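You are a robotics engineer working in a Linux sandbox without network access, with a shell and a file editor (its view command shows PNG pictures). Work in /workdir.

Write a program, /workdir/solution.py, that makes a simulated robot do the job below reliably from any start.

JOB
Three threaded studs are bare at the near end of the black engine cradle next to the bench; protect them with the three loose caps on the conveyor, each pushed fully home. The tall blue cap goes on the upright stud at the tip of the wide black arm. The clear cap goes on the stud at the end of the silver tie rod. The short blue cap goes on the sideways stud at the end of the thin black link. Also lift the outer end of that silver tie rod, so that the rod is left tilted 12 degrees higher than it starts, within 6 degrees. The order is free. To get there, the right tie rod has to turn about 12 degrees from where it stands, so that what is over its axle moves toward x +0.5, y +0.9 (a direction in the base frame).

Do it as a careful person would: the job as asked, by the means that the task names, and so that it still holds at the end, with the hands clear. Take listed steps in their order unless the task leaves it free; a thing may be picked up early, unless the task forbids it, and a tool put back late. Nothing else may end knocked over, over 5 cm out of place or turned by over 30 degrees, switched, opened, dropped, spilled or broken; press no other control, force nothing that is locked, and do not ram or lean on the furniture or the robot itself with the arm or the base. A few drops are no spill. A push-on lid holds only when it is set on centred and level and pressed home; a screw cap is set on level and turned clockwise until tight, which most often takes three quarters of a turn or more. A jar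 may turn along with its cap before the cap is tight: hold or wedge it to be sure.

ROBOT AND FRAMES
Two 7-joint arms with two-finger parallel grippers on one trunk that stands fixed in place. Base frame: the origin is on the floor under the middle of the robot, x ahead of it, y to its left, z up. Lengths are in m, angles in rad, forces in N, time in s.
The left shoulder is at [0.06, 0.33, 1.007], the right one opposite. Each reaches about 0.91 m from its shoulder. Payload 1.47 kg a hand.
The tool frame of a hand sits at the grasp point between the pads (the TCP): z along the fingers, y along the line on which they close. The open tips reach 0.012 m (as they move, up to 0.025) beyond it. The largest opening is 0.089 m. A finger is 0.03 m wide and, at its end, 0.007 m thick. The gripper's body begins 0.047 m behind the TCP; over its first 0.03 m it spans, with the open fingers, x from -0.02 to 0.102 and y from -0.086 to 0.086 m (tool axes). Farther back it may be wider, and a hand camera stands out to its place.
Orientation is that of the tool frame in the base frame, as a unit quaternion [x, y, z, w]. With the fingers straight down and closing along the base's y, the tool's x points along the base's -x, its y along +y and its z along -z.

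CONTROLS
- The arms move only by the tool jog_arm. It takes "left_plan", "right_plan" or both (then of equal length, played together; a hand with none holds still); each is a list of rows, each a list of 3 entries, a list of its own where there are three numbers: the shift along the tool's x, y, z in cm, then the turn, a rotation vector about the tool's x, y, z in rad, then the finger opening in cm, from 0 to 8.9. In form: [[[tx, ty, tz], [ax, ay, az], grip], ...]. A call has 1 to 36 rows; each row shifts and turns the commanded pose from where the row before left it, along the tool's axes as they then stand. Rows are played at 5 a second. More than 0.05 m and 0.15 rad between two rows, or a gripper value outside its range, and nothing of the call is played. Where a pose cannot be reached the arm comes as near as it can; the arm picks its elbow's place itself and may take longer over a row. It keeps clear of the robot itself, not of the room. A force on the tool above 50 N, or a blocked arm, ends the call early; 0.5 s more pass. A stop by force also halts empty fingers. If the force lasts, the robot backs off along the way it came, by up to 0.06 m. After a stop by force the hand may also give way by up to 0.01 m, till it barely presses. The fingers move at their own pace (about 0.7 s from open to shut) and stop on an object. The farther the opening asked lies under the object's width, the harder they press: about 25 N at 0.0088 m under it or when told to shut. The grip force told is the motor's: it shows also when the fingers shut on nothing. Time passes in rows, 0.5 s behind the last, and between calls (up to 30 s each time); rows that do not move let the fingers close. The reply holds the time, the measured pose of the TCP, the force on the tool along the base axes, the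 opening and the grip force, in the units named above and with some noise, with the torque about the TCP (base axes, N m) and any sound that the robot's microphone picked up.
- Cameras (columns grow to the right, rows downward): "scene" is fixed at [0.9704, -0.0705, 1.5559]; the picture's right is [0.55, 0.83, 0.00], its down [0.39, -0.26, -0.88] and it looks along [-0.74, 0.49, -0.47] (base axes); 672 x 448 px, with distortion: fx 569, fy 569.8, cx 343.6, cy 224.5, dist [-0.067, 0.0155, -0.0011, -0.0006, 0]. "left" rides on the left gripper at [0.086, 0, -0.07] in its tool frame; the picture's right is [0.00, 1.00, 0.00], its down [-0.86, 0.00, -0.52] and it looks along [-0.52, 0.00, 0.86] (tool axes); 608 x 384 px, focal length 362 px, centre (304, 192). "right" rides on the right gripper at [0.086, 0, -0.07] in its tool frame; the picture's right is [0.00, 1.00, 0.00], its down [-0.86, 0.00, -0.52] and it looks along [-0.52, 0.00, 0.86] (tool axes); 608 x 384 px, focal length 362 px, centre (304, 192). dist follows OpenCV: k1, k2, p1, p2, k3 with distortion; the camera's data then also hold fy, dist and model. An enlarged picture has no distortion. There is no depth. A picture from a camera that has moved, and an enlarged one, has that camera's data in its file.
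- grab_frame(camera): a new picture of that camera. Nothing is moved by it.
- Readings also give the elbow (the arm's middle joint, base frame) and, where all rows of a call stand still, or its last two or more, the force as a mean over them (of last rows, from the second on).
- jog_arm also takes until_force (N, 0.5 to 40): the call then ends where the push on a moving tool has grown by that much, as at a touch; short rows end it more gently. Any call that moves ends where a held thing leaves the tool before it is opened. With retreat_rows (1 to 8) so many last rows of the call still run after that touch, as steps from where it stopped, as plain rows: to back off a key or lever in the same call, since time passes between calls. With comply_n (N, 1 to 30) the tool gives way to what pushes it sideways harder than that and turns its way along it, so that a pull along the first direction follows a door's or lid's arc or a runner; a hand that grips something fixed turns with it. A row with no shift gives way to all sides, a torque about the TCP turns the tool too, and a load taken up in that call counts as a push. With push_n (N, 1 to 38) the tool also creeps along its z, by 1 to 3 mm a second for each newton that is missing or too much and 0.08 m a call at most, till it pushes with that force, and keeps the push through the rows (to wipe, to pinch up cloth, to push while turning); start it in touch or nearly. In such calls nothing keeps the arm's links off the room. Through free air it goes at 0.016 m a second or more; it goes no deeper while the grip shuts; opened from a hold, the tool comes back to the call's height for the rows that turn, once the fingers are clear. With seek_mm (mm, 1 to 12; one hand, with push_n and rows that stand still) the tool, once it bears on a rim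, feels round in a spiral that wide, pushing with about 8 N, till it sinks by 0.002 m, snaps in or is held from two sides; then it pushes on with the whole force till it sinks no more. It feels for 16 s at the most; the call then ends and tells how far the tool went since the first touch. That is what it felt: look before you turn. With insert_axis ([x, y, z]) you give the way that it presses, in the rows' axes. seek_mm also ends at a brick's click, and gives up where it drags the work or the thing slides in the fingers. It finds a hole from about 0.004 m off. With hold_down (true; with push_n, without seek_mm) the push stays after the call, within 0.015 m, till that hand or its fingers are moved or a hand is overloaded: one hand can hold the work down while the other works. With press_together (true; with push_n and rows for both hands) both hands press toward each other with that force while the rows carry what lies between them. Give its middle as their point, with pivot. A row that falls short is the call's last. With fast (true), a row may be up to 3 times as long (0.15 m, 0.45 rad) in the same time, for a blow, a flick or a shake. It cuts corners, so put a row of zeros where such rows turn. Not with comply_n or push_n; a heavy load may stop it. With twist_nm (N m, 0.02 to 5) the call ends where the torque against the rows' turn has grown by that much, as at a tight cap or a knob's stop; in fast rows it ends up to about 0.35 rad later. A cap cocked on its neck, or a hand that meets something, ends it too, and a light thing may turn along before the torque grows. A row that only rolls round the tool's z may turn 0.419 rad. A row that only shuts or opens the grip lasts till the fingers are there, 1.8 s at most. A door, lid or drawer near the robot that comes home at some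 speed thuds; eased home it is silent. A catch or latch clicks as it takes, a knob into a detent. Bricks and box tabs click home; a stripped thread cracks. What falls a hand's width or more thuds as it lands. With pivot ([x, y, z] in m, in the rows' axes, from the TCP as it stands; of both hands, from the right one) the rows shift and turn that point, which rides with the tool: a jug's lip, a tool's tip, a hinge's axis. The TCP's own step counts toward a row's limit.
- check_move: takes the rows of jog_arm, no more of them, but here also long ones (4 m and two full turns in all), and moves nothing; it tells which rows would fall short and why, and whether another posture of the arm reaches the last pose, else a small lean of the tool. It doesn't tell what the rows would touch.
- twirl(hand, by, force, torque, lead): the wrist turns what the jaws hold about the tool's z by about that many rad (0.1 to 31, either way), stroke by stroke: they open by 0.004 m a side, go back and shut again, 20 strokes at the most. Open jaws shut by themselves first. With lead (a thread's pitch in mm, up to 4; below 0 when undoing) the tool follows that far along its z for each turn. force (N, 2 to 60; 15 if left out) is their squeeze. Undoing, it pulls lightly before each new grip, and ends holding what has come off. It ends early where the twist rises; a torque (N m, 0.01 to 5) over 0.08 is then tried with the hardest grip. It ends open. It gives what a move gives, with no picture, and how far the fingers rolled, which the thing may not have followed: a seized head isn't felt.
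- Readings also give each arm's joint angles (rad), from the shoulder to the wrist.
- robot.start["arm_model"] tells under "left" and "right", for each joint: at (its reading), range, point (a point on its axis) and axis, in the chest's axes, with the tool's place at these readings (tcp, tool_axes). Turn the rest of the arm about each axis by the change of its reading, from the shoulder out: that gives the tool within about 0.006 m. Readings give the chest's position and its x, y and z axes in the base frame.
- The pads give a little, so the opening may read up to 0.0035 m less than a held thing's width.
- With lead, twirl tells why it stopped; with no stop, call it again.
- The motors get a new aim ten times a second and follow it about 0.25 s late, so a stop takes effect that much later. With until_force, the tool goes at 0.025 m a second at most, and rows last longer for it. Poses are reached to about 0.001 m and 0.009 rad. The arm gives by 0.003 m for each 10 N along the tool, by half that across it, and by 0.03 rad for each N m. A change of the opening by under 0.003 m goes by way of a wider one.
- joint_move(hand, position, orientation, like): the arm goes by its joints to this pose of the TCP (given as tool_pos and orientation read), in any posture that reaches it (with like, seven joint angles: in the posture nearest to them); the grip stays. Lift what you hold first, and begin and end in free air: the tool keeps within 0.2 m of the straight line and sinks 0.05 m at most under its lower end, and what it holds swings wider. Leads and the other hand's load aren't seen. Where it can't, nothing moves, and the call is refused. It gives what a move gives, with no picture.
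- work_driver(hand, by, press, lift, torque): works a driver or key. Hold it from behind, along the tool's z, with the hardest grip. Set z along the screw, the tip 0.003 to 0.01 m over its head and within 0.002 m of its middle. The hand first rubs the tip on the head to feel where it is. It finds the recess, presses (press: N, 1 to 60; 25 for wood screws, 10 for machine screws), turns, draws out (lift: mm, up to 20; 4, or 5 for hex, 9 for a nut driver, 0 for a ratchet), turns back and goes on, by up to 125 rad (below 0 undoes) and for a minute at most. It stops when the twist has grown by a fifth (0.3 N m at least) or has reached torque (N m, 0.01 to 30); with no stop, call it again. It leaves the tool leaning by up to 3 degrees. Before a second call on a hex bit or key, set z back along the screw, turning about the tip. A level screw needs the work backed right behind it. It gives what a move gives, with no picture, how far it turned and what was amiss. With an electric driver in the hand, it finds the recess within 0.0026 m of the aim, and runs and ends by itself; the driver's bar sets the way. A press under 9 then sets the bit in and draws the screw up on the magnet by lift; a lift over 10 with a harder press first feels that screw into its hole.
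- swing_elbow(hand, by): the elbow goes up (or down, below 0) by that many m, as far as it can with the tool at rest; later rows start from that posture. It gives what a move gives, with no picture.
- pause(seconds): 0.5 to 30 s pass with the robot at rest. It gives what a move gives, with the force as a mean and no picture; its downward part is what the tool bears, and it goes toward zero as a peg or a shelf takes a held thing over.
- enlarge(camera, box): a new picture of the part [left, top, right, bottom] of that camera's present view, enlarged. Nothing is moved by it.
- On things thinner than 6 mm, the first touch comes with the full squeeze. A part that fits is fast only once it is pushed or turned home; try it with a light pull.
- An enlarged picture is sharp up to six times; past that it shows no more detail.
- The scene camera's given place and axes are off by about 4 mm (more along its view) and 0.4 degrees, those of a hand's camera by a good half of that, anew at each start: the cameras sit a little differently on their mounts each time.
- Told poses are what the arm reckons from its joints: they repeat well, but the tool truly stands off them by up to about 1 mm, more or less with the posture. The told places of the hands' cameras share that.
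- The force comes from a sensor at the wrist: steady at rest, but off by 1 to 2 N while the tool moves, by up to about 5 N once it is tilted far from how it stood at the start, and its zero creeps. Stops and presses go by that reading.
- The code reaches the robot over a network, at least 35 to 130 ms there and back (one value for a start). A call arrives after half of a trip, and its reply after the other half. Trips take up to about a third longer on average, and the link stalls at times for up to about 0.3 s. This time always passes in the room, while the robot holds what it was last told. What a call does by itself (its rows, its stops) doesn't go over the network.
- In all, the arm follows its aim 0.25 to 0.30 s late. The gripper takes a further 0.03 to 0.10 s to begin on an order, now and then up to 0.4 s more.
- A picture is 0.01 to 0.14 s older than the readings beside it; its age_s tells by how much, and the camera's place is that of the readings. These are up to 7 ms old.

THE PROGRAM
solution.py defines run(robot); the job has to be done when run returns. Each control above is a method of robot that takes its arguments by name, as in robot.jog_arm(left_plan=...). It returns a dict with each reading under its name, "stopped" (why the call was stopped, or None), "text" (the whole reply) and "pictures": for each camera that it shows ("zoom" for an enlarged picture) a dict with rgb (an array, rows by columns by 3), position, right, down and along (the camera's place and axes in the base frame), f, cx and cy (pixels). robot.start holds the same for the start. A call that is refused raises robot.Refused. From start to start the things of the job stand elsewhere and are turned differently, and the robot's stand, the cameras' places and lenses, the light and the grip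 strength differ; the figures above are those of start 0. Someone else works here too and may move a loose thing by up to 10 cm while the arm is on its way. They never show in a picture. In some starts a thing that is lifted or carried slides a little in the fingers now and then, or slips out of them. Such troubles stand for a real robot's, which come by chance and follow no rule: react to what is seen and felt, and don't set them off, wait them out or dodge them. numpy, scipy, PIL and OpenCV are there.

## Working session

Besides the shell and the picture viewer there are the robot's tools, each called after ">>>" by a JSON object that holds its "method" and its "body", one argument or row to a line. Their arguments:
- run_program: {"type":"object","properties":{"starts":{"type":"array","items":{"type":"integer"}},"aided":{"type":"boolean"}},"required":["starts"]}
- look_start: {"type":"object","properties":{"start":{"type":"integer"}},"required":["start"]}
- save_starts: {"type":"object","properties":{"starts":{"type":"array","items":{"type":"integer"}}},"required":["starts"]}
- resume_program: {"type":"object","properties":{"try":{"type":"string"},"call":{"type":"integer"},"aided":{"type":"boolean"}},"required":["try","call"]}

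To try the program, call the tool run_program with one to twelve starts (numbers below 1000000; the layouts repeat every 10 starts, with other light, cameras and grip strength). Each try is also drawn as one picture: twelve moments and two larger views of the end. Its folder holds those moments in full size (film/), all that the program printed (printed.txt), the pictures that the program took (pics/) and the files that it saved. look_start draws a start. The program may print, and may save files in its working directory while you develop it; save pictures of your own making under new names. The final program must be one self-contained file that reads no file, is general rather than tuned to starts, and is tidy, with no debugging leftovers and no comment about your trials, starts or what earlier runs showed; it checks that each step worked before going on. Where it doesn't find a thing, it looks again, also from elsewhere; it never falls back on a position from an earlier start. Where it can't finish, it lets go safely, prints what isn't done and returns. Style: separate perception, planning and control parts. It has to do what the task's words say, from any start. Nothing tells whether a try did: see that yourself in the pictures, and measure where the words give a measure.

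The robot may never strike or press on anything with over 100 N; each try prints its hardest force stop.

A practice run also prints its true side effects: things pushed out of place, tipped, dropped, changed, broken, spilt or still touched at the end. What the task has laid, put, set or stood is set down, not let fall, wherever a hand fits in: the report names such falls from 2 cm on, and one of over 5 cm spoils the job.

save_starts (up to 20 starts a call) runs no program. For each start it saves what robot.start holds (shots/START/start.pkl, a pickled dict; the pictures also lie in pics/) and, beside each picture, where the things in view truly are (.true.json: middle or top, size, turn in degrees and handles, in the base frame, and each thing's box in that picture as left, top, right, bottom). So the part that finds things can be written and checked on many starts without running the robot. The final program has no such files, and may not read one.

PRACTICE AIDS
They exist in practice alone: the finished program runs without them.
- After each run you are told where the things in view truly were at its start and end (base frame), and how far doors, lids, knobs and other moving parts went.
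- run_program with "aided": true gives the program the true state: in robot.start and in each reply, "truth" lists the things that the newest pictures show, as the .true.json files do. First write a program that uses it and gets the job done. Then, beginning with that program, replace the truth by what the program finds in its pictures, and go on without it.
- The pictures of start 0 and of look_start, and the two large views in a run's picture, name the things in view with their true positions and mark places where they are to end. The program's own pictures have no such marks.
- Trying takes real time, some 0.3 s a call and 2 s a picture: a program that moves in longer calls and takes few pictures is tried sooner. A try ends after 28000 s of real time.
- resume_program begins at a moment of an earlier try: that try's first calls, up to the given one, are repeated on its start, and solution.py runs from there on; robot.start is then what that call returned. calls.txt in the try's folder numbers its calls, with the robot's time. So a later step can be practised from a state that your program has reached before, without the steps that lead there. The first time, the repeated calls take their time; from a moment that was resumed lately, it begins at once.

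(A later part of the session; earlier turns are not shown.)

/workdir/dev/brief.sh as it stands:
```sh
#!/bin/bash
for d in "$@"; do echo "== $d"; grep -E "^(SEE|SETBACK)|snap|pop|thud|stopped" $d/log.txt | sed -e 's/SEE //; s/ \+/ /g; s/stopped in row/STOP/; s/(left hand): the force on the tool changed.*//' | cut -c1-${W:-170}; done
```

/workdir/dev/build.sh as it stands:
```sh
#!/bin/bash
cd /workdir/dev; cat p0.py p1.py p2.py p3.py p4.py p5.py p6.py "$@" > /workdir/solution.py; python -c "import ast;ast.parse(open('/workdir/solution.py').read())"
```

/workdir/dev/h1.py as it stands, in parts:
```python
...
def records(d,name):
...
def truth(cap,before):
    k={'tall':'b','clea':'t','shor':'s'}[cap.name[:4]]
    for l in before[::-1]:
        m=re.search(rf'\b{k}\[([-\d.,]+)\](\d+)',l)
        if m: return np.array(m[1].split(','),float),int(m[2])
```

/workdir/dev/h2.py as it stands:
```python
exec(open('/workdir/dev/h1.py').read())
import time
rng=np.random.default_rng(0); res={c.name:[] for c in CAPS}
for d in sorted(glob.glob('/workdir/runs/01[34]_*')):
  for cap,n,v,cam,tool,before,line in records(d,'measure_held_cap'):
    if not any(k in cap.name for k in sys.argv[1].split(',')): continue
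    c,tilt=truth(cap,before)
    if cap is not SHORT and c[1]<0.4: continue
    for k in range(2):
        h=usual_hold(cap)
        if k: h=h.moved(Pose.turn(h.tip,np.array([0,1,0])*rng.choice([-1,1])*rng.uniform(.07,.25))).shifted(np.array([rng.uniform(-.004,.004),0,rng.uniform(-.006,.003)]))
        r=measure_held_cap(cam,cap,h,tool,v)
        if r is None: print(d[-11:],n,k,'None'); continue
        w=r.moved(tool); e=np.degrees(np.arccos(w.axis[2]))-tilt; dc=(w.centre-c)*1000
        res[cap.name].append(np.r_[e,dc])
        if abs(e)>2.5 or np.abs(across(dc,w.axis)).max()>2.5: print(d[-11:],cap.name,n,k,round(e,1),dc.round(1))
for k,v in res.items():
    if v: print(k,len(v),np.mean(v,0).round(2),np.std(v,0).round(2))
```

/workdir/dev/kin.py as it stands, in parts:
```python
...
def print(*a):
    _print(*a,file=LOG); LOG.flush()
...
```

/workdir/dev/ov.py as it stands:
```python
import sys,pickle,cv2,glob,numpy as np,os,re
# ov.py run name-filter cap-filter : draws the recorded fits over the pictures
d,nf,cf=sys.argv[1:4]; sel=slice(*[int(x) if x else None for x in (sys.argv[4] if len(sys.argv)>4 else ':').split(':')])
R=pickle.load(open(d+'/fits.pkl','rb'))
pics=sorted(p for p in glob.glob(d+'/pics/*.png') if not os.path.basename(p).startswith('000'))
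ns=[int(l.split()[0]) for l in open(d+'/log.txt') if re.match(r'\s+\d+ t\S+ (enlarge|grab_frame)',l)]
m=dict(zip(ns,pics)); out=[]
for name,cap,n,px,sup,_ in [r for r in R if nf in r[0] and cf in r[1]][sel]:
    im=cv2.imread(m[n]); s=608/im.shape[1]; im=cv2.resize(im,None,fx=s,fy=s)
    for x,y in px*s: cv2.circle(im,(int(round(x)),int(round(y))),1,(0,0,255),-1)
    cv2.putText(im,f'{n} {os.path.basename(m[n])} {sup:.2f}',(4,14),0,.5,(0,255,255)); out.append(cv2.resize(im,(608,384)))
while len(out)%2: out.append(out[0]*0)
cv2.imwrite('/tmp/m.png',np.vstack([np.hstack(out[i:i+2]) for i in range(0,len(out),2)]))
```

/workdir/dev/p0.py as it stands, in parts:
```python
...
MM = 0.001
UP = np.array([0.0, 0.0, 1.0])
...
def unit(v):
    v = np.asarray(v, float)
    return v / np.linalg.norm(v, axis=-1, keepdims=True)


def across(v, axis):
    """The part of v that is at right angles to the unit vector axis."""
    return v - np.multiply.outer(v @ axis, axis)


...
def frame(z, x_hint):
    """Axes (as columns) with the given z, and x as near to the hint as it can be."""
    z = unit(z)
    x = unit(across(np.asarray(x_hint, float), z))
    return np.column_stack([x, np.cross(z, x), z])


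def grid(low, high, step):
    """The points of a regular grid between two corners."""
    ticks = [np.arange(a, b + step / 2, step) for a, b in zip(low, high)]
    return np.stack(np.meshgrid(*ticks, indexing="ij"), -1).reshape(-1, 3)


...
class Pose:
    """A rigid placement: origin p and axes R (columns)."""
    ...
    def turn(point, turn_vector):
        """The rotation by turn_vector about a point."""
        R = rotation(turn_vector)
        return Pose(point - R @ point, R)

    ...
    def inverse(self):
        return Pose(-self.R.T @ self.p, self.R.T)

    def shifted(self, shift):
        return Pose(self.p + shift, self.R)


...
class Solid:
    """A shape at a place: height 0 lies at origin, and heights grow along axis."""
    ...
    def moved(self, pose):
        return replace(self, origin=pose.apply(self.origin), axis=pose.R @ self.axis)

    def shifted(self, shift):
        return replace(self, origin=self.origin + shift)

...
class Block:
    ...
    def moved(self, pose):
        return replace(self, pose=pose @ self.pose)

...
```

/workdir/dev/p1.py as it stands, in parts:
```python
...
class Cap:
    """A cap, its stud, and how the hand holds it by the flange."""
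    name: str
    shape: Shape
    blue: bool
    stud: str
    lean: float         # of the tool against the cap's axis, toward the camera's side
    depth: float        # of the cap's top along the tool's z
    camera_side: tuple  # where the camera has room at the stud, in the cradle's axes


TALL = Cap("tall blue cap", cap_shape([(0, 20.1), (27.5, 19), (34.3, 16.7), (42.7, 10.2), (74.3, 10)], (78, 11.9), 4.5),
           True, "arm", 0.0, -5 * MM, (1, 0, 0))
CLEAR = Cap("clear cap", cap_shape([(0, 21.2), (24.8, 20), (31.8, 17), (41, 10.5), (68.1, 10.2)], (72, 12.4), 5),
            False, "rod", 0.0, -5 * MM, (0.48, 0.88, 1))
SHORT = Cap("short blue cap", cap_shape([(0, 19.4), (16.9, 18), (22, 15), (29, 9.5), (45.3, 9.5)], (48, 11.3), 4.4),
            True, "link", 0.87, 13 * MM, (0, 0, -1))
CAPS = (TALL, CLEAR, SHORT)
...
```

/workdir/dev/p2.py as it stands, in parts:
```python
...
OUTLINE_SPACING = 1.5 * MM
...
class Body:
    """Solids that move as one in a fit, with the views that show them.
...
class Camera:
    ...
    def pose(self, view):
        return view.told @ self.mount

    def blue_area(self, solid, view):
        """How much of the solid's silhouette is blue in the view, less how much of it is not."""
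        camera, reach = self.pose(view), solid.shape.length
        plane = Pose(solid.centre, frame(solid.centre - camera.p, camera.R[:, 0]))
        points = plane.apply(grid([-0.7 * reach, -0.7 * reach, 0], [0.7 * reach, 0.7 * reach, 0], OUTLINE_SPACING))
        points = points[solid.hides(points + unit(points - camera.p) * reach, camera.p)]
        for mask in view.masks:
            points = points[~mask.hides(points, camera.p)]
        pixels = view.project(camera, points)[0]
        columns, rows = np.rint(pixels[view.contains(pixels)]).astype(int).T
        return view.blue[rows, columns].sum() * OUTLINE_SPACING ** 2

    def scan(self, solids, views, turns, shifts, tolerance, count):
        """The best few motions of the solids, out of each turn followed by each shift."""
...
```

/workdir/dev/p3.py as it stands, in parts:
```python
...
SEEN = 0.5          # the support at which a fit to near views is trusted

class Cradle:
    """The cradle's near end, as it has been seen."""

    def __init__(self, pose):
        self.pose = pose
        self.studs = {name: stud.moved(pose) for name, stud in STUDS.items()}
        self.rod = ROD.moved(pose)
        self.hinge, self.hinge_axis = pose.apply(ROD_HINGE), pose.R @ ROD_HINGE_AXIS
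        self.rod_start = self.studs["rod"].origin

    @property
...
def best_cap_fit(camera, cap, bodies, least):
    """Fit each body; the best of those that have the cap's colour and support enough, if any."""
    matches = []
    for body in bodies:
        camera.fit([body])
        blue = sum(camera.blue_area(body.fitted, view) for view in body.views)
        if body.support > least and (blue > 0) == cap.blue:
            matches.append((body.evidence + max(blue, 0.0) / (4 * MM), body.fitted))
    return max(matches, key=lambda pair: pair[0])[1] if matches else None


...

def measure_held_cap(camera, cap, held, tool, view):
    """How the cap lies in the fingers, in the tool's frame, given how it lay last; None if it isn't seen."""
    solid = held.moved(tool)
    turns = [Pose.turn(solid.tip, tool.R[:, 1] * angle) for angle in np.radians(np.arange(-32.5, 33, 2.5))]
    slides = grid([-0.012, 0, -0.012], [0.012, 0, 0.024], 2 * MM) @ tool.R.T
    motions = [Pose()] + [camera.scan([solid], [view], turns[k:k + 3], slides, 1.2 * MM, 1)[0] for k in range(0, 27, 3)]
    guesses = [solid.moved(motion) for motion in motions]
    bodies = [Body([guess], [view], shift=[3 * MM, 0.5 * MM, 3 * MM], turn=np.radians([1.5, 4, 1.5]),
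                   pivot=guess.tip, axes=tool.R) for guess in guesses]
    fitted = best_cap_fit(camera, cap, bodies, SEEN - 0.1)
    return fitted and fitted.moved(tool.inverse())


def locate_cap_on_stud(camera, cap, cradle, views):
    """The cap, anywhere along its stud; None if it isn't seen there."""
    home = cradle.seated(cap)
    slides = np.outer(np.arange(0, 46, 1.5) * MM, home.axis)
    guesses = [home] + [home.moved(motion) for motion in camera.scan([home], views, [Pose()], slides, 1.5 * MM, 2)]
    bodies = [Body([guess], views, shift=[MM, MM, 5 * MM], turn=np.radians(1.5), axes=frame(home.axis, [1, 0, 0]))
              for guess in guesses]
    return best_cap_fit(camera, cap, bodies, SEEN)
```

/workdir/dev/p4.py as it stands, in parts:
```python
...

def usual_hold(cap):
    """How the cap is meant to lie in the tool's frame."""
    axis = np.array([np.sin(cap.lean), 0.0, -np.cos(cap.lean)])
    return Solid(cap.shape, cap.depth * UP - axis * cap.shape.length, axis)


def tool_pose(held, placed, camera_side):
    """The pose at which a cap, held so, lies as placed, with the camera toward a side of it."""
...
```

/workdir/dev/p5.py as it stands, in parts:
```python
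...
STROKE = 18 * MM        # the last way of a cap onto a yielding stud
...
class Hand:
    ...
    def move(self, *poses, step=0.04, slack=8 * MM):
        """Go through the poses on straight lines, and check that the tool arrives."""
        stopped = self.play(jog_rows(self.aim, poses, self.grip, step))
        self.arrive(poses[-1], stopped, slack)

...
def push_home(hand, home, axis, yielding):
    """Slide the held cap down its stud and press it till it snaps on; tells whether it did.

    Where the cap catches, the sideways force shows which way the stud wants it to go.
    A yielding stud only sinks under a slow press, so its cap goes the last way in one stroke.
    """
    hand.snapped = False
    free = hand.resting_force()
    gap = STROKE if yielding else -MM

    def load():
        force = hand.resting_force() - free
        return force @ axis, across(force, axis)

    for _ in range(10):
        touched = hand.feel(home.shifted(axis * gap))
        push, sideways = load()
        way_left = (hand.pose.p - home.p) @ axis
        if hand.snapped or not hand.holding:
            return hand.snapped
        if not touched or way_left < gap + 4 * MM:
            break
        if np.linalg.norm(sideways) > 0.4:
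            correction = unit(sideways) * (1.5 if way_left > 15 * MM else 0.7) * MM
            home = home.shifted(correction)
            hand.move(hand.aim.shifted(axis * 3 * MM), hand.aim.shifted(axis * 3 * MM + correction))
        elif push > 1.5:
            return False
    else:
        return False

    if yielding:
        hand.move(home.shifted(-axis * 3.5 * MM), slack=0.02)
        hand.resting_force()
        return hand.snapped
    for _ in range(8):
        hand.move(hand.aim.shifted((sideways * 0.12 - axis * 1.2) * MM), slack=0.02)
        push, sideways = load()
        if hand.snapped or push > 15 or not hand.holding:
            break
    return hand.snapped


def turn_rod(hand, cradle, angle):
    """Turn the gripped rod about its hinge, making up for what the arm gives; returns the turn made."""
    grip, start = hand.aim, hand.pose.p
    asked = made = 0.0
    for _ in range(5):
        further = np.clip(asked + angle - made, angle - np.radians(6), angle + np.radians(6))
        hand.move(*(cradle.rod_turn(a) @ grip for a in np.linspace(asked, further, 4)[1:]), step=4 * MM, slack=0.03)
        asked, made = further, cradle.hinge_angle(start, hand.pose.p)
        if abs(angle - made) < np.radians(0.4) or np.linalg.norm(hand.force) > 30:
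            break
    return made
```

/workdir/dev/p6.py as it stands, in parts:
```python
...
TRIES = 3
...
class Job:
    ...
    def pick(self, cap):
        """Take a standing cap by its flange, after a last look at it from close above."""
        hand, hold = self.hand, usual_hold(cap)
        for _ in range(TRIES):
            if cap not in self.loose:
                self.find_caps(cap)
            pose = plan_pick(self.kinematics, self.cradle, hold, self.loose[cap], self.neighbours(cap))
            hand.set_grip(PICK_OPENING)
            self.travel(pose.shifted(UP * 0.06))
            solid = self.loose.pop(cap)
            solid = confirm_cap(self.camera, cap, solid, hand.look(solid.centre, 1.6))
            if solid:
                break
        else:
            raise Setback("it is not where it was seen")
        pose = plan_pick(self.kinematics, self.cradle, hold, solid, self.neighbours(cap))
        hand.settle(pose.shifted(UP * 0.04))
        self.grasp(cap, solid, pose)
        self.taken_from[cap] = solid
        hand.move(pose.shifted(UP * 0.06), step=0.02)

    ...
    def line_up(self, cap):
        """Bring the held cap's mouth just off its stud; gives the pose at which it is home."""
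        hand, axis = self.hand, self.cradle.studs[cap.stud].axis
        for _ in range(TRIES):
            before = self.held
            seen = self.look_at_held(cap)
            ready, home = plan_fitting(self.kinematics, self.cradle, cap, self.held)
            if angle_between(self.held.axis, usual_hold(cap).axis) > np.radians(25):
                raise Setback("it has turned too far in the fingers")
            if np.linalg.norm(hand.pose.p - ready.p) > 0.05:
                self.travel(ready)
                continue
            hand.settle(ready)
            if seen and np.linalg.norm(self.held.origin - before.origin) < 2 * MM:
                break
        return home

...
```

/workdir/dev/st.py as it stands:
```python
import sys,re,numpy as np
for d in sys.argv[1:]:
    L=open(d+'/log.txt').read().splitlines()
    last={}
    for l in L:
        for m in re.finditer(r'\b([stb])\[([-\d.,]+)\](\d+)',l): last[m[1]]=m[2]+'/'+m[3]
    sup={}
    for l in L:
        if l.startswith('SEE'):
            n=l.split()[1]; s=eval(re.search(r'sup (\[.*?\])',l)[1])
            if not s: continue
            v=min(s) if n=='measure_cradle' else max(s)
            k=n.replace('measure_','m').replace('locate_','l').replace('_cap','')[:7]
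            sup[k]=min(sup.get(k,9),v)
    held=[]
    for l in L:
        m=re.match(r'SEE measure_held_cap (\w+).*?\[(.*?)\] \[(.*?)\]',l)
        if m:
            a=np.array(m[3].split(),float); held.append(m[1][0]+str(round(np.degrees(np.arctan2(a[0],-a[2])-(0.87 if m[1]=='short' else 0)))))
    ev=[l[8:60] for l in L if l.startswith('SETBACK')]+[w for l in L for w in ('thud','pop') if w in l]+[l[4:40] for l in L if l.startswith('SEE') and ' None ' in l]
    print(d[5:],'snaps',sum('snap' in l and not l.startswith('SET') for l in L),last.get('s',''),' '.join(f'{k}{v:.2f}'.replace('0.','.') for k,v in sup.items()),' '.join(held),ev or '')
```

View /tmp/m.png

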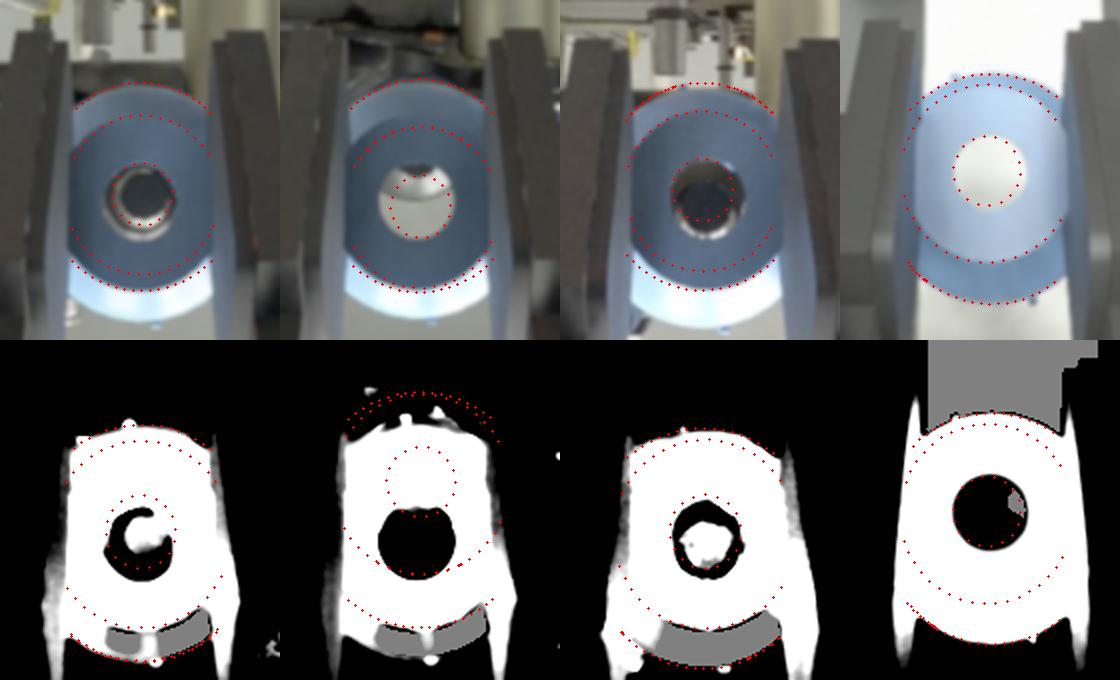

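```bash
cd /workdir/dev; python - <<'E'
def sub(f,a,b):
    s=open(f).read(); assert s.count(a)==1,(f,a[:40],s.count(a)); open(f,'w').write(s.replace(a,b))
sub('p2.py','''        """How much of the solid's silhouette is blue in the view, less how much of it is not."""''',
'''        """The solid angle of the solid's silhouette that is blue in the view, less the one that is not."""''')
sub('p2.py','.sum() * OUTLINE_SPACING ** 2','.sum() * (OUTLINE_SPACING / np.linalg.norm(solid.centre - camera.p)) ** 2')
sub('p3.py','max(blue, 0.0) / (4 * MM)','BLUE_WORTH * max(blue, 0.0)')
sub('p3.py','''

class Cradle:''','''BLUE_WORTH = 5.0    # the length of outline that a unit solid angle of blue counts for


class Cradle:''')
s=open('p3.py').read()
a=s.index('def measure_held_cap'); b=s.index('def locate_cap_on_stud')
s=s[:a]+'''def measure_held_cap(camera, cap, held, tool, view):
    """How the cap lies in the fingers, in the tool's frame, given how it lay last; None if it isn't seen."""

    def tilts(solid, degrees):
        return [Pose.turn(solid.tip, tool.R[:, 1] * angle) for angle in np.radians(degrees)]

    def best_fit(solid, motions):
        guesses = [solid.moved(motion) for motion in motions]
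        bodies = [Body([guess], [view], shift=[3 * MM, 0.5 * MM, 3 * MM], turn=np.radians([1.5, 4, 1.5]),
                       pivot=guess.tip, axes=tool.R) for guess in guesses]
        return best_cap_fit(camera, cap, bodies, SEEN - 0.1)

    last = held.moved(tool)
    slides = grid([-0.012, 0, -0.012], [0.012, 0, 0.014], 2 * MM) @ tool.R.T
    rough = best_fit(last, [Pose(), *camera.scan([last], [view], tilts(last, range(-36, 37, 3)), slides, 1.2 * MM, 4)])
    fine = rough and best_fit(rough, tilts(rough, range(-12, 13, 4)))
    return fine and fine.moved(tool.inverse())


'''+s[b:]
open('p3.py','w').write(s)
E
time python h2.py short,tall,clear
```

```text
014_start13 short blue cap 132 1 2.6 [1.3 6.2 1.1]
/014_start4 short blue cap 138 1 9.2 [-0.1 -3.6 -4.3]
/014_start6 short blue cap 132 1 10.5 [-0.  11.3 -0.4]
tall blue cap 34 [-0.07 -0.24 -0.25 -0.4 ] [0.43 0.84 0.85 1.95]
clear cap 30 [ 0.2   0.09 -0.15 -0.21] [0.5  0.68 1.06 1.26]
short blue cap 74 [0.7  0.13 0.36 0.12] [1.75 0.68 2.78 1.11]
real	2m5.177s
user	2m2.784s
sys	0m2.481s
```

```bash
cd /workdir/dev; cat > h3.py <<'E'
exec(open('/workdir/dev/h1.py').read())
rng=np.random.default_rng(1); N=0; bad=0
for d in sorted(glob.glob('/workdir/runs/01[34]_*')):
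  for cap,n,v,cam,tool,before,line in records(d,'measure_held_cap'):
    c,tilt=truth(cap,before)
    if cap is not SHORT or c[1]<0.45: continue
    for k in range(3):
        h=usual_hold(cap)
        h=h.moved(Pose.turn(h.tip,np.array([0,1,0])*rng.choice([-1,1])*rng.uniform(.07,.3))).shifted(np.array([rng.uniform(-.005,.005),0,rng.uniform(-.006,.004)]))
        es=[]; N+=1
        for it in range(3):
            h=measure_held_cap(cam,cap,h,tool,v); w=h.moved(tool); e=np.degrees(np.arccos(w.axis[2]))-tilt; es.append((round(float(e),1),round(float(-1000*(w.centre-c)@w.axis))))
            if abs(e)<3: break
        if len(es)>1: print(d[-11:],n,es); bad+=1
print(N,bad)
E
time python h3.py
```

```text
/013_start7 133 [(-13.2, 11), (0.7, 2)]
/013_start7 133 [(-13.2, 11), (-1.9, 4)]
/014_start2 139 [(-3.6, 20), (1.4, 3)]
/014_start2 139 [(-3.6, 20), (1.4, 3)]
/014_start4 138 [(-12.6, 13), (-13.0, 14), (-13.2, 15)]
/014_start8 132 [(10.4, 16), (0.2, 2)]
69 6
real	1m0.036s
user	0m58.793s
sys	0m1.244s
```

```bash
cd /workdir/dev
python - <<'E'
def sub(f,a,b):
    s=open(f).read(); assert s.count(a)==1,(f,a[:40],s.count(a)); open(f,'w').write(s.replace(a,b))
sub('p4.py','''def usual_hold(cap):
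    """How the cap is meant to lie in the tool's frame."""
    axis = np.array([np.sin(cap.lean), 0.0, -np.cos(cap.lean)])
    return Solid(cap.shape, cap.depth * UP - axis * cap.shape.length, axis)


''','')
sub('p1.py','''in the cradle's axes

''','''in the cradle's axes

    @property
    def hold(self):
        """How the cap is meant to lie in the tool's frame."""
        axis = np.array([np.sin(self.lean), 0.0, -np.cos(self.lean)])
        return Solid(self.shape, self.depth * UP - axis * self.shape.length, axis)

''')
for f in ('p6.py','h2.py','h3.py'):
    s=open(f).read().replace('usual_hold(cap)','cap.hold'); open(f,'w').write(s)
s=open('p3.py').read()
a=s.index('def measure_held_cap'); b=s.index('def locate_cap_on_stud')
s=s[:a]+'''def measure_held_cap(camera, cap, held, tool, view):
    """How the cap lies in the fingers, in the tool's frame, given how it lay last; None if it isn't seen.

    Seen end on, a tilted cap looks much like a farther one, so the best of a wide search
    is tried again at other tilts, and at the distance at which the cap was gripped.
    """
    def tilts(solid, degrees):
        return [Pose.turn(solid.tip, tool.R[:, 1] * angle) for angle in np.radians(degrees)]

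    def best_fit(guesses):
        bodies = [Body([guess], [view], shift=[3 * MM, 0.5 * MM, 3 * MM], turn=np.radians([1.5, 4, 1.5]),
                       pivot=guess.tip, axes=tool.R) for guess in guesses]
        return best_cap_fit(camera, cap, bodies, SEEN - 0.1)

    last, gripped = held.moved(tool), cap.hold.moved(tool)
    slides = grid([-0.012, 0, -0.012], [0.012, 0, 0.014], 2 * MM) @ tool.R.T
    motions = camera.scan([last], [view], tilts(last, range(-36, 37, 3)), slides, 1.2 * MM, 4)
    rough = best_fit([last, *map(last.moved, motions)])
    if rough is None:
        return None
    sight = unit(rough.tip - camera.pose(view).p)
    nearer = rough.shifted(sight * ((gripped.tip - rough.tip) @ sight))
    fine = best_fit([rough, *map(nearer.moved, tilts(nearer, range(-15, 16, 5)))])
    return (fine or rough).moved(tool.inverse())


'''+s[b:]
open('p3.py','w').write(s)
E
time python h3.py; python h2.py tall,clear
```

```text
/014_start4 138 [(-9.9, 2), (0.7, 2)]
/014_start6 132 [(-5.9, -4), (0.7, -4)]
69 2
tall blue cap 34 [-0.07 -0.24 -0.25 -0.41] [0.44 0.84 0.85 1.95]
clear cap 30 [ 0.2   0.07 -0.14 -0.22] [0.49 0.68 1.06 1.24]
real	0m56.957s
user	0m55.059s
sys	0m1.178s
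```

```bash
cd /workdir/dev; python - <<'E'
def sub(f,a,b):
    s=open(f).read(); assert s.count(a)==1,(f,a[:40],s.count(a)); open(f,'w').write(s.replace(a,b))
sub('p5.py','gap = STROKE if yielding else -MM','gap = STROKE if yielding else -4 * MM')
sub('p5.py','if not touched or way_left < gap + 4 * MM:','if not touched or way_left < (STROKE + 4 * MM if yielding else 7 * MM):')
sub('p5.py','''    for _ in range(8):
        hand.move(hand.aim.shifted((sideways''','''    for _ in range(12):
        hand.move(hand.aim.shifted((sideways''')
sub('p6.py','''        for _ in range(TRIES):
            before = self.held''','''        for _ in range(5):
            before = self.held''')
sub('p6.py','''            if seen and np.linalg.norm(self.held.origin - before.origin) < 2 * MM:''',
'''            if seen and np.linalg.norm(across(self.held.origin - before.origin, before.axis)) < 1.5 * MM:''')
E
./build.sh dbg.py
```

```text
(no output)
```

>>> {"method": "run_program", "body": {
  "starts": [100,101,102,103,104,105,106,107,108,109],
  "aided": true
}}

```text
start 100: the program ran to its end; ended at 281 s after 180 calls; force stops 0; side effects: none; picture: runs/015_start100/film.png
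truly, at the start (base frame, m): right ball joint stud middle [0.575, 0.533, 1.043], turned to -0.0 degrees (shut -180.0, open 180.0); right tie rod stud middle [0.411, 0.598, 0.954], turned to 0.0 degrees (shut -180.0, open 180.0); right link stud middle [0.278, 0.683, 0.989], turned to 0.0 degrees (shut -180.0, open 180.0); right tie rod middle [0.443, 0.674, 0.98], turned to -0.1 degrees (shut 0.0, open 20.0)
truly, at the end (base frame, m): right tie rod stud middle [0.401, 0.58, 1.0], turned to 0.0 degrees (shut -180.0, open 180.0); right link stud middle [0.278, 0.683, 0.989], turned to -0.0 degrees (shut -180.0, open 180.0); right tie rod middle [0.435, 0.659, 1.009], turned to 11.6 degrees (shut 0.0, open 20.0); tie rod cap middle [0.398, 0.567, 1.02], turned -14.0 degrees; ball joint cap middle [0.575, 0.533, 1.066], turned -101.0 degrees
truly, parts that move: right ball joint stud turns from -180 (shut) to 180 (open) degrees: -0 at the start, -0 to -0 on the way, -0 at the end; right tie rod stud turns from -180 (shut) to 180 (open) degrees: 0 at the start, 0 to 0 on the way, 0 at the end; right link stud turns from -180 (shut) to 180 (open) degrees: 0 at the start, 0 to 0 on the way, -0 at the end; right tie rod turns from 0 (shut) to 20 (open) degrees: -0.1 at the start, -0.2 to 12.9 on the way, 11.6 at the end; right stabiliser link turns from 0 (shut) to 70 (open) degrees: -0 at the start, -0 to -0 on the way, -0 at the end; sheet clip lever turns from 0 (shut) to 20 (open) degrees: -0 at the start, -0 to -0 on the way, -0 at the end; right control arm turns from 0 (shut) to 14 (open) degrees: -0.1 at the start, -0.1 to -0.1 on the way, -0.1 at the end
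done: three caps are home, and the tie rod is 11.8 degrees higher

start 101: the program ran to its end; ended at 276 s after 170 calls; force stops 0; side effects: none; picture: runs/015_start101/film.png
truly, at the start (base frame, m): right ball joint stud middle [0.575, 0.533, 1.043], turned to -0.0 degrees (shut -180.0, open 180.0); right tie rod stud middle [0.411, 0.598, 0.954], turned to 0.0 degrees (shut -180.0, open 180.0); right link stud middle [0.278, 0.683, 0.989], turned to 0.0 degrees (shut -180.0, open 180.0); right tie rod middle [0.443, 0.674, 0.98], turned to -0.1 degrees (shut 0.0, open 20.0); right stabiliser link middle [0.398, 0.704, 1.046], turned to -0.0 degrees (shut 0.0, open 70.0); flange nut middle [0.433, 1.045, 1.14], turned -90.0 degrees; right control arm middle [0.564, 0.725, 1.018], turned to -0.1 degrees (shut 0.0, open 14.0)
truly, at the end (base frame, m): right tie rod stud middle [0.401, 0.58, 1.002], turned to -0.0 degrees (shut -180.0, open 180.0); right link stud middle [0.278, 0.683, 0.989], turned to -0.0 degrees (shut -180.0, open 180.0); right tie rod middle [0.435, 0.658, 1.01], turned to 12.0 degrees (shut 0.0, open 20.0); tie rod cap middle [0.398, 0.567, 1.021], turned -33.0 degrees; ball joint cap middle [0.575, 0.533, 1.066], turned -97.0 degrees
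truly, parts that move: right ball joint stud turns from -180 (shut) to 180 (open) degrees: -0 at the start, -0 to -0 on the way, -0 at the end; right tie rod stud turns from -180 (shut) to 180 (open) degrees: 0 at the start, 0 to 0 on the way, -0 at the end; right link stud turns from -180 (shut) to 180 (open) degrees: 0 at the start, 0 to 0 on the way, -0 at the end; right tie rod turns from 0 (shut) to 20 (open) degrees: -0.1 at the start, -0.2 to 13.1 on the way, 12 at the end; right stabiliser link turns from 0 (shut) to 70 (open) degrees: -0 at the start, -0 to -0 on the way, -0 at the end; right control arm turns from 0 (shut) to 14 (open) degrees: -0.1 at the start, -0.1 to -0.1 on the way, -0.1 at the end
done: three caps are home, and the tie rod is 12.4 degrees higher

start 102: the program ran to its end; ended at 265 s after 165 calls; force stops 0; side effects: none; picture: runs/015_start102/film.png
truly, at the start (base frame, m): right ball joint stud middle [0.575, 0.533, 1.043], turned to -0.0 degrees (shut -180.0, open 180.0); right tie rod stud middle [0.411, 0.598, 0.954], turned to 0.0 degrees (shut -180.0, open 180.0); right link stud middle [0.278, 0.683, 0.989], turned to 0.0 degrees (shut -180.0, open 180.0); right tie rod middle [0.443, 0.674, 0.98], turned to -0.1 degrees (shut 0.0, open 20.0); right stabiliser link middle [0.398, 0.704, 1.046], turned to -0.0 degrees (shut 0.0, open 70.0); right control arm middle [0.564, 0.725, 1.018], turned to -0.1 degrees (shut 0.0, open 14.0)
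truly, at the end (base frame, m): right tie rod stud middle [0.401, 0.58, 1.002], turned to -0.0 degrees (shut -180.0, open 180.0); right link stud middle [0.278, 0.683, 0.989], turned to 0.0 degrees (shut -180.0, open 180.0); right tie rod middle [0.435, 0.658, 1.01], turned to 12.1 degrees (shut 0.0, open 20.0); tie rod cap middle [0.398, 0.567, 1.022], turned -22.0 degrees; ball joint cap middle [0.575, 0.533, 1.066], turned -90.0 degrees
truly, parts that move: right ball joint stud turns from -180 (shut) to 180 (open) degrees: -0 at the start, -0 to -0 on the way, 0 at the end; right tie rod stud turns from -180 (shut) to 180 (open) degrees: 0 at the start, 0 to 0 on the way, -0 at the end; right link stud turns from -180 (shut) to 180 (open) degrees: 0 at the start, 0 to 0 on the way, 0 at the end; right tie rod turns from 0 (shut) to 20 (open) degrees: -0.1 at the start, -0.2 to 13 on the way, 12.1 at the end; right stabiliser link turns from 0 (shut) to 70 (open) degrees: -0 at the start, -0 to -0 on the way, 0 at the end; right control arm turns from 0 (shut) to 14 (open) degrees: -0.1 at the start, -0.1 to -0.1 on the way, -0.1 at the end
done: three caps are home, and the tie rod is 12.5 degrees higher

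start 103: the program ran to its end; ended at 990 s after 608 calls; force stops 0; side effects: none; picture: runs/015_start103/film.png
truly, at the start (base frame, m): right ball joint stud middle [0.575, 0.533, 1.043], turned to -0.0 degrees (shut -180.0, open 180.0); right tie rod stud middle [0.411, 0.598, 0.954], turned to 0.0 degrees (shut -180.0, open 180.0); right link stud middle [0.278, 0.683, 0.989], turned to 0.0 degrees (shut -180.0, open 180.0); right tie rod middle [0.443, 0.674, 0.98], turned to -0.1 degrees (shut 0.0, open 20.0)
truly, at the end (base frame, m): right tie rod stud middle [0.401, 0.579, 1.005], turned to -0.0 degrees (shut -180.0, open 180.0); right link stud middle [0.278, 0.683, 0.989], turned to 0.0 degrees (shut -180.0, open 180.0); right tie rod middle [0.435, 0.658, 1.012], turned to 12.7 degrees (shut 0.0, open 20.0); ball joint cap middle [0.575, 0.533, 1.066], turned -90.0 degrees; tie rod cap middle [0.331, 0.321, 0.811], turned -94.0 degrees
truly, parts that move: right ball joint stud turns from -180 (shut) to 180 (open) degrees: -0 at the start, -0 to -0 on the way, 0 at the end; right tie rod stud turns from -180 (shut) to 180 (open) degrees: 0 at the start, 0 to 0 on the way, -0 at the end; right link stud turns from -180 (shut) to 180 (open) degrees: 0 at the start, 0 to 0 on the way, 0 at the end; right tie rod turns from 0 (shut) to 20 (open) degrees: -0.1 at the start, -0.2 to 12.7 on the way, 12.7 at the end; right stabiliser link turns from 0 (shut) to 70 (open) degrees: -0 at the start, -0 to -0 on the way, -0 at the end; right control arm turns from 0 (shut) to 14 (open) degrees: -0.1 at the start, -0.1 to -0.1 on the way, -0.1 at the end
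clear cap: it was not found
clear cap: it was not found
clear cap: it was not found
short blue cap: the hand met something on its way
short blue cap: the hand met something on its way
short blue cap: the hand met something on its way
clear cap: it was not found
clear cap: it was not found
clear cap: it was not found
short blue cap: the hand met something on its way
short blue cap: the hand met something on its way
short blue cap: the hand met something on its way
clear cap: it was not found
clear cap: it was not found
clear cap: it was not found
short blue cap: the hand met something on its way
short blue cap: the hand met something on its way
short blue cap: the hand met something on its way
not done: clear cap, short blue cap

start 104: the program ran to its end; ended at 500 s after 325 calls; force stops 0; side effects: none; picture: runs/015_start104/film.png
truly, at the start (base frame, m): right ball joint stud middle [0.575, 0.533, 1.043], turned to -0.0 degrees (shut -180.0, open 180.0); right tie rod stud middle [0.411, 0.598, 0.954], turned to 0.0 degrees (shut -180.0, open 180.0); right link stud middle [0.278, 0.683, 0.989], turned to 0.0 degrees (shut -180.0, open 180.0); right tie rod middle [0.443, 0.674, 0.98], turned to -0.1 degrees (shut 0.0, open 20.0)
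truly, at the end (base frame, m): right tie rod stud middle [0.4, 0.581, 1.001], turned to -0.0 degrees (shut -180.0, open 180.0); right link stud middle [0.278, 0.683, 0.989], turned to 0.0 degrees (shut -180.0, open 180.0); right tie rod middle [0.434, 0.659, 1.01], turned to 11.8 degrees (shut 0.0, open 20.0); tie rod cap middle [0.397, 0.568, 1.021], turned -42.0 degrees; ball joint cap middle [0.575, 0.533, 1.066], turned -90.0 degrees
truly, parts that move: right ball joint stud turns from -180 (shut) to 180 (open) degrees: -0 at the start, -0 to -0 on the way, -0 at the end; right tie rod stud turns from -180 (shut) to 180 (open) degrees: 0 at the start, 0 to 0 on the way, -0 at the end; right link stud turns from -180 (shut) to 180 (open) degrees: 0 at the start, 0 to 0 on the way, 0 at the end; right tie rod turns from 0 (shut) to 20 (open) degrees: -0.1 at the start, -0.2 to 12.9 on the way, 11.8 at the end; right stabiliser link turns from 0 (shut) to 70 (open) degrees: -0 at the start, -0 to -0 on the way, 0 at the end; right control arm turns from 0 (shut) to 14 (open) degrees: -0.1 at the start, -0.1 to -0.1 on the way, -0.1 at the end
clear cap: it did not snap on
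clear cap: it did not snap on
done: three caps are home, and the tie rod is 12.2 degrees higher

start 105: the program ran to its end; ended at 278 s after 171 calls; force stops 0; side effects: none; picture: runs/015_start105/film.png
truly, at the start (base frame, m): right ball joint stud middle [0.575, 0.533, 1.043], turned to -0.0 degrees (shut -180.0, open 180.0); right tie rod stud middle [0.411, 0.598, 0.954], turned to 0.0 degrees (shut -180.0, open 180.0); right link stud middle [0.278, 0.683, 0.989], turned to 0.0 degrees (shut -180.0, open 180.0); right tie rod middle [0.443, 0.674, 0.98], turned to -0.1 degrees (shut 0.0, open 20.0); right stabiliser link middle [0.398, 0.704, 1.046], turned to -0.0 degrees (shut 0.0, open 70.0); sheet clip lever middle [-0.003, 0.674, 1.341], turned to -0.0 degrees (shut 0.0, open 20.0)
truly, at the end (base frame, m): right tie rod stud middle [0.401, 0.581, 0.999], turned to -0.0 degrees (shut -180.0, open 180.0); right link stud middle [0.278, 0.683, 0.989], turned to 0.0 degrees (shut -180.0, open 180.0); right tie rod middle [0.435, 0.659, 1.009], turned to 11.4 degrees (shut 0.0, open 20.0); tie rod cap middle [0.398, 0.567, 1.019], turned -22.0 degrees; ball joint cap middle [0.575, 0.533, 1.066], turned -90.0 degrees
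truly, parts that move: right ball joint stud turns from -180 (shut) to 180 (open) degrees: -0 at the start, -0 to -0 on the way, 0 at the end; right tie rod stud turns from -180 (shut) to 180 (open) degrees: 0 at the start, 0 to 0 on the way, -0 at the end; right link stud turns from -180 (shut) to 180 (open) degrees: 0 at the start, 0 to 0 on the way, 0 at the end; right tie rod turns from 0 (shut) to 20 (open) degrees: -0.1 at the start, -0.2 to 12.6 on the way, 11.4 at the end; right stabiliser link turns from 0 (shut) to 70 (open) degrees: -0 at the start, -0 to 0.1 on the way, 0 at the end; sheet clip lever turns from 0 (shut) to 20 (open) degrees: -0 at the start, -0 to -0 on the way, -0 at the end; right control arm turns from 0 (shut) to 14 (open) degrees: -0.1 at the start, -0.1 to -0.1 on the way, -0.1 at the end
done: three caps are home, and the tie rod is 11.9 degrees higher

start 106: the program ran to its end; ended at 286 s after 183 calls; force stops 0; side effects: none; picture: runs/015_start106/film.png
truly, at the start (base frame, m): right ball joint stud middle [0.575, 0.483, 1.043], turned to -0.0 degrees (shut -180.0, open 180.0); right tie rod stud middle [0.411, 0.548, 0.954], turned to 0.0 degrees (shut -180.0, open 180.0); right link stud middle [0.278, 0.633, 0.989], turned to 0.0 degrees (shut -180.0, open 180.0); right tie rod middle [0.443, 0.624, 0.98], turned to -0.1 degrees (shut 0.0, open 20.0); sheet clip lever middle [-0.003, 0.624, 1.341], turned to -0.0 degrees (shut 0.0, open 20.0); right stabiliser link middle [0.398, 0.654, 1.046], turned to -0.0 degrees (shut 0.0, open 70.0)
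truly, at the end (base frame, m): right tie rod stud middle [0.402, 0.53, 1.001], turned to -0.0 degrees (shut -180.0, open 180.0); right link stud middle [0.278, 0.633, 0.989], turned to 0.0 degrees (shut -180.0, open 180.0); right tie rod middle [0.435, 0.609, 1.009], turned to 11.7 degrees (shut 0.0, open 20.0); tie rod cap middle [0.398, 0.517, 1.02], turned -22.0 degrees; ball joint cap middle [0.575, 0.483, 1.066], turned -103.0 degrees
truly, parts that move: right ball joint stud turns from -180 (shut) to 180 (open) degrees: -0 at the start, -0 to -0 on the way, -0 at the end; right tie rod stud turns from -180 (shut) to 180 (open) degrees: 0 at the start, 0 to 0 on the way, -0 at the end; right link stud turns from -180 (shut) to 180 (open) degrees: 0 at the start, 0 to 0 on the way, 0 at the end; right tie rod turns from 0 (shut) to 20 (open) degrees: -0.1 at the start, -0.2 to 13 on the way, 11.7 at the end; sheet clip lever turns from 0 (shut) to 20 (open) degrees: -0 at the start, -0 to -0 on the way, -0 at the end; right stabiliser link turns from 0 (shut) to 70 (open) degrees: -0 at the start, -0 to -0 on the way, -0 at the end; right control arm turns from 0 (shut) to 14 (open) degrees: -0.1 at the start, -0.1 to -0.1 on the way, -0.1 at the end
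done: three caps are home, and the tie rod is 12.0 degrees higher

start 107: the program ran to its end; ended at 275 s after 167 calls; force stops 0; side effects: none; picture: runs/015_start107/film.png
truly, at the start (base frame, m): right ball joint stud middle [0.575, 0.483, 1.043], turned to -0.0 degrees (shut -180.0, open 180.0); right tie rod stud middle [0.411, 0.548, 0.954], turned to 0.0 degrees (shut -180.0, open 180.0); right link stud middle [0.278, 0.633, 0.989], turned to 0.0 degrees (shut -180.0, open 180.0); right tie rod middle [0.443, 0.624, 0.98], turned to -0.1 degrees (shut 0.0, open 20.0); right stabiliser link middle [0.398, 0.654, 1.046], turned to -0.0 degrees (shut 0.0, open 70.0); right control arm middle [0.564, 0.675, 1.018], turned to -0.1 degrees (shut 0.0, open 14.0)
truly, at the end (base frame, m): right tie rod stud middle [0.401, 0.53, 1.003], turned to -0.0 degrees (shut -180.0, open 180.0); right link stud middle [0.278, 0.633, 0.989], turned to 0.0 degrees (shut -180.0, open 180.0); right tie rod middle [0.435, 0.608, 1.011], turned to 12.2 degrees (shut 0.0, open 20.0); tie rod cap middle [0.398, 0.517, 1.023], turned -37.0 degrees; ball joint cap middle [0.575, 0.483, 1.066], turned -80.0 degrees
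truly, parts that move: right ball joint stud turns from -180 (shut) to 180 (open) degrees: -0 at the start, -0 to -0 on the way, 0 at the end; right tie rod stud turns from -180 (shut) to 180 (open) degrees: 0 at the start, 0 to 0 on the way, -0 at the end; right link stud turns from -180 (shut) to 180 (open) degrees: 0 at the start, 0 to 0 on the way, 0 at the end; right tie rod turns from 0 (shut) to 20 (open) degrees: -0.1 at the start, -0.2 to 13.1 on the way, 12.2 at the end; right stabiliser link turns from 0 (shut) to 70 (open) degrees: -0 at the start, -0 to 0.1 on the way, 0.1 at the end; right control arm turns from 0 (shut) to 14 (open) degrees: -0.1 at the start, -0.1 to -0.1 on the way, -0.1 at the end
done: three caps are home, and the tie rod is 12.8 degrees higher

start 108: the program ran to its end; ended at 300 s after 186 calls; force stops 0; side effects: none; picture: runs/015_start108/film.png
truly, at the start (base frame, m): right ball joint stud middle [0.575, 0.533, 1.043], turned to -0.0 degrees (shut -180.0, open 180.0); right tie rod stud middle [0.411, 0.598, 0.954], turned to 0.0 degrees (shut -180.0, open 180.0); right link stud middle [0.278, 0.683, 0.989], turned to 0.0 degrees (shut -180.0, open 180.0); right tie rod middle [0.443, 0.674, 0.98], turned to -0.1 degrees (shut 0.0, open 20.0); right stabiliser link middle [0.398, 0.704, 1.046], turned to -0.0 degrees (shut 0.0, open 70.0)
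truly, at the end (base frame, m): right tie rod stud middle [0.401, 0.581, 1.0], turned to -0.0 degrees (shut -180.0, open 180.0); right link stud middle [0.278, 0.683, 0.989], turned to -0.0 degrees (shut -180.0, open 180.0); right tie rod middle [0.435, 0.659, 1.009], turned to 11.5 degrees (shut 0.0, open 20.0); tie rod cap middle [0.398, 0.567, 1.019], turned -30.0 degrees; ball joint cap middle [0.575, 0.533, 1.066], turned -97.0 degrees
truly, parts that move: right ball joint stud turns from -180 (shut) to 180 (open) degrees: -0 at the start, -0 to -0 on the way, -0 at the end; right tie rod stud turns from -180 (shut) to 180 (open) degrees: 0 at the start, 0 to 0 on the way, -0 at the end; right link stud turns from -180 (shut) to 180 (open) degrees: 0 at the start, 0 to 0 on the way, -0 at the end; right tie rod turns from 0 (shut) to 20 (open) degrees: -0.1 at the start, -0.2 to 13 on the way, 11.5 at the end; right stabiliser link turns from 0 (shut) to 70 (open) degrees: -0 at the start, -0 to -0 on the way, -0 at the end; right control arm turns from 0 (shut) to 14 (open) degrees: -0.1 at the start, -0.1 to -0.1 on the way, -0.1 at the end
done: three caps are home, and the tie rod is 11.9 degrees higher

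start 109: the program ran to its end; ended at 285 s after 184 calls; force stops 0; side effects: none; picture: runs/015_start109/film.png
truly, at the start (base frame, m): right ball joint stud middle [0.575, 0.533, 1.043], turned to -0.0 degrees (shut -180.0, open 180.0); right tie rod stud middle [0.411, 0.598, 0.954], turned to 0.0 degrees (shut -180.0, open 180.0); right link stud middle [0.278, 0.683, 0.989], turned to 0.0 degrees (shut -180.0, open 180.0); right tie rod middle [0.443, 0.674, 0.98], turned to -0.1 degrees (shut 0.0, open 20.0); right stabiliser link middle [0.398, 0.704, 1.046], turned to -0.0 degrees (shut 0.0, open 70.0); sheet clip lever middle [-0.003, 0.674, 1.341], turned to -0.0 degrees (shut 0.0, open 20.0); right control arm middle [0.564, 0.725, 1.018], turned to -0.1 degrees (shut 0.0, open 14.0)
truly, at the end (base frame, m): right tie rod stud middle [0.401, 0.58, 1.001], turned to -0.0 degrees (shut -180.0, open 180.0); right link stud middle [0.278, 0.683, 0.989], turned to -0.0 degrees (shut -180.0, open 180.0); right tie rod middle [0.435, 0.659, 1.009], turned to 11.6 degrees (shut 0.0, open 20.0); tie rod cap middle [0.398, 0.567, 1.02], turned -22.0 degrees; ball joint cap middle [0.575, 0.533, 1.066], turned -90.0 degrees
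truly, parts that move: right ball joint stud turns from -180 (shut) to 180 (open) degrees: -0 at the start, -0 to -0 on the way, -0 at the end; right tie rod stud turns from -180 (shut) to 180 (open) degrees: 0 at the start, 0 to 0 on the way, -0 at the end; right link stud turns from -180 (shut) to 180 (open) degrees: 0 at the start, 0 to 0 on the way, -0 at the end; right tie rod turns from 0 (shut) to 20 (open) degrees: -0.1 at the start, -0.2 to 12.9 on the way, 11.6 at the end; right stabiliser link turns from 0 (shut) to 70 (open) degrees: -0 at the start, -0 to -0 on the way, -0 at the end; sheet clip lever turns from 0 (shut) to 20 (open) degrees: -0 at the start, -0 to -0 on the way, -0 at the end; right control arm turns from 0 (shut) to 14 (open) degrees: -0.1 at the start, -0.1 to -0.1 on the way, -0.1 at the end
done: three caps are home, and the tie rod is 12.1 degrees higher
```

```bash
cd /workdir; python dev/st.py runs/015_* | cut -c1-230; W=175 dev/brief.sh runs/015_start103 | sed -n '2,22p'
```

```text
015_start100 snaps 3 0.278,0.672,0.987/99 lcradle.65 mcradle.77 lstandi.71 confirm.88 mheld.83 mrod.75 lcap_on.73 t0 t0 c0 c0 s0 s1 
015_start101 snaps 3 0.278,0.672,0.987/99 lcradle.67 mcradle.79 lstandi.72 confirm.89 mheld.81 mrod.74 lcap_on.72 t0 t0 c0 c0 s1 s0 
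015_start102 snaps 3 0.278,0.672,0.987/99 lcradle.66 mcradle.75 lstandi.70 confirm.91 mheld.87 mrod.74 lcap_on.71 t0 t0 c0 c0 s0 s1 
015_start103 snaps 1 0.327,0.42,0.799/0 lcradle.65 mcradle.75 lstandi.67 confirm.87 mheld.85 mrod.46 lcap_on.30 t-1 t0 ['find_caps it was not found', 'pick it was not found', 'cap_stud it was not found', 'find_caps it was not foun
015_start104 snaps 3 0.277,0.672,0.987/99 lcradle.66 mcradle.76 lstandi.72 confirm.90 mheld.76 mrod.45 lcap_on.28 t0 t0 c0 c0 c7 c0 c0 c0 c0 c0 c1 s-2 s-1 s-1 ['cap_stud it did not snap on', 'cap_stud it did not snap on', 'locate_
015_start105 snaps 3 0.278,0.672,0.987/99 lcradle.62 mcradle.75 lstandi.69 confirm.88 mheld.83 mrod.73 lcap_on.71 t-1 t-1 c0 c0 s0 s1 
015_start106 snaps 3 0.278,0.622,0.987/99 lcradle.64 mcradle.76 lstandi.64 confirm.89 mheld.83 mrod.75 lcap_on.71 t0 t0 c0 c0 s0 s0 s0 
015_start107 snaps 3 0.277,0.622,0.987/99 lcradle.62 mcradle.76 lstandi.70 confirm.89 mheld.80 mrod.75 lcap_on.72 t0 t0 c0 c-1 c-1 s0 s-1 
015_start108 snaps 3 0.278,0.672,0.987/99 lcradle.62 mcradle.74 lstandi.66 confirm.87 mheld.78 mrod.70 lcap_on.67 t0 t0 c0 c0 s0 s1 s1 
015_start109 snaps 3 0.277,0.672,0.987/99 lcradle.62 mcradle.78 lstandi.68 confirm.89 mheld.85 mrod.73 lcap_on.71 t0 t-1 c0 c0 s0 s1 s1 
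locate_cradle [0.5755 0.5319 1.0238] -0.44 [0.5755 0.5319 1.0238] [0. 0. 1.] [0.4149 0.608 0.9419] [-0.214 -0.692 0.689] [0.2812 0.6978 0.9874] [-0.085 -0.985 -0.151] sup [0.6
measure_cradle [0.5759 0.5329 1.0269] 0.08 [0.5759 0.5329 1.0269] [ 0.002 -0.008 1. ] [0.4149 0.6074 0.945 ] [-0.211 -0.694 0.688] [0.2803 0.6961 0.99 ] [-0.083 -0.986 -0.146]
locate_standing_cap tall blue cap [0.3279 0.22 0.7749] [0. 0. 1.] sup [0.77, 0.5, 0.77, 0.51, 0.47, 0.43, 0.47, 0.36, 0.5, 0.3] 2.4s
locate_standing_cap clear cap None sup [0.54, 0.71, 0.54, 0.71, 0.36, 0.37, 0.37, 0.36, 0.71, 0.32] 2.9s
locate_standing_cap short blue cap [0.3284 0.4197 0.7748] [0. 0. 1.] sup [0.79, 0.79, 0.56, 0.47, 0.79, 0.47, 0.41, 0.47, 0.38, 0.56] 2.4s
confirm_cap tall blue cap [0.3282 0.2195 0.775 ] [0. 0. 1.] sup [0.87, 0.87] 0.2s
measure_held_cap tall blue cap [-0.0005 0. 0.074 ] [-0.009 -0. -1. ] sup [0.85, 0.85, 0.62, 0.66, 0.71, 0.85, 0.46, 0.58, 0.71, 0.85, 0.66, 0.58, 0.5] 1.3s
measure_held_cap tall blue cap [-0.0003 0.0008 0.0738] [-0.006 -0.009 -1. ] sup [0.91, 0.91, 0.87, 0.9, 0.67, 0.9, 0.48, 0.6, 0.74, 0.9, 0.85, 0.62, 0.49] 1.2s
 62 t111.4 jog_a18u [0.5758 0.5326 1.1003] F [-1.5 -0.5 -0.7] w 0.0216 snap STOP 18 
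measure_rod True sup [0.8] lift -0.1 0.1s
measure_rod True sup [0.83] lift 12.7 0.2s
locate_standing_cap clear cap None sup [0.71, 0.71, 0.37, 0.38, 0.29, 0.38, 0.71, 0.32, 0.28, 0.27] 2.9s
locate_standing_cap short blue cap [0.3285 0.4195 0.775 ] [0. 0. 1.] sup [0.79, 0.79, 0.47, 0.79, 0.47, 0.37, 0.39, 0.37, 0.39, 0.75] 2.1s
locate_standing_cap clear cap None sup [0.67, 0.35, 0.35, 0.67, 0.33, 0.37, 0.41, 0.34, 0.24, 0.27] 2.7s
locate_standing_cap short blue cap [0.328 0.4195 0.7744] [0. 0. 1.] sup [0.76, 0.76, 0.51, 0.51, 0.76, 0.42, 0.6, 0.33, 0.4, 0.4] 1.8s
SETBACK find_caps it was not found
SETBACK pick it was not found
SETBACK cap_stud it was not found
measure_rod clear cap False sup [0.46, 0.46, 0.45, 0.38, 0.34, 0.34, 0.35, 0.31] lift 12.7 1.5s
measure_rod True sup [0.83] lift 12.7 0.1s
locate_cap_on_stud clear cap None sup [0.33, 0.33, 0.31] lift 12.7 0.6s
```

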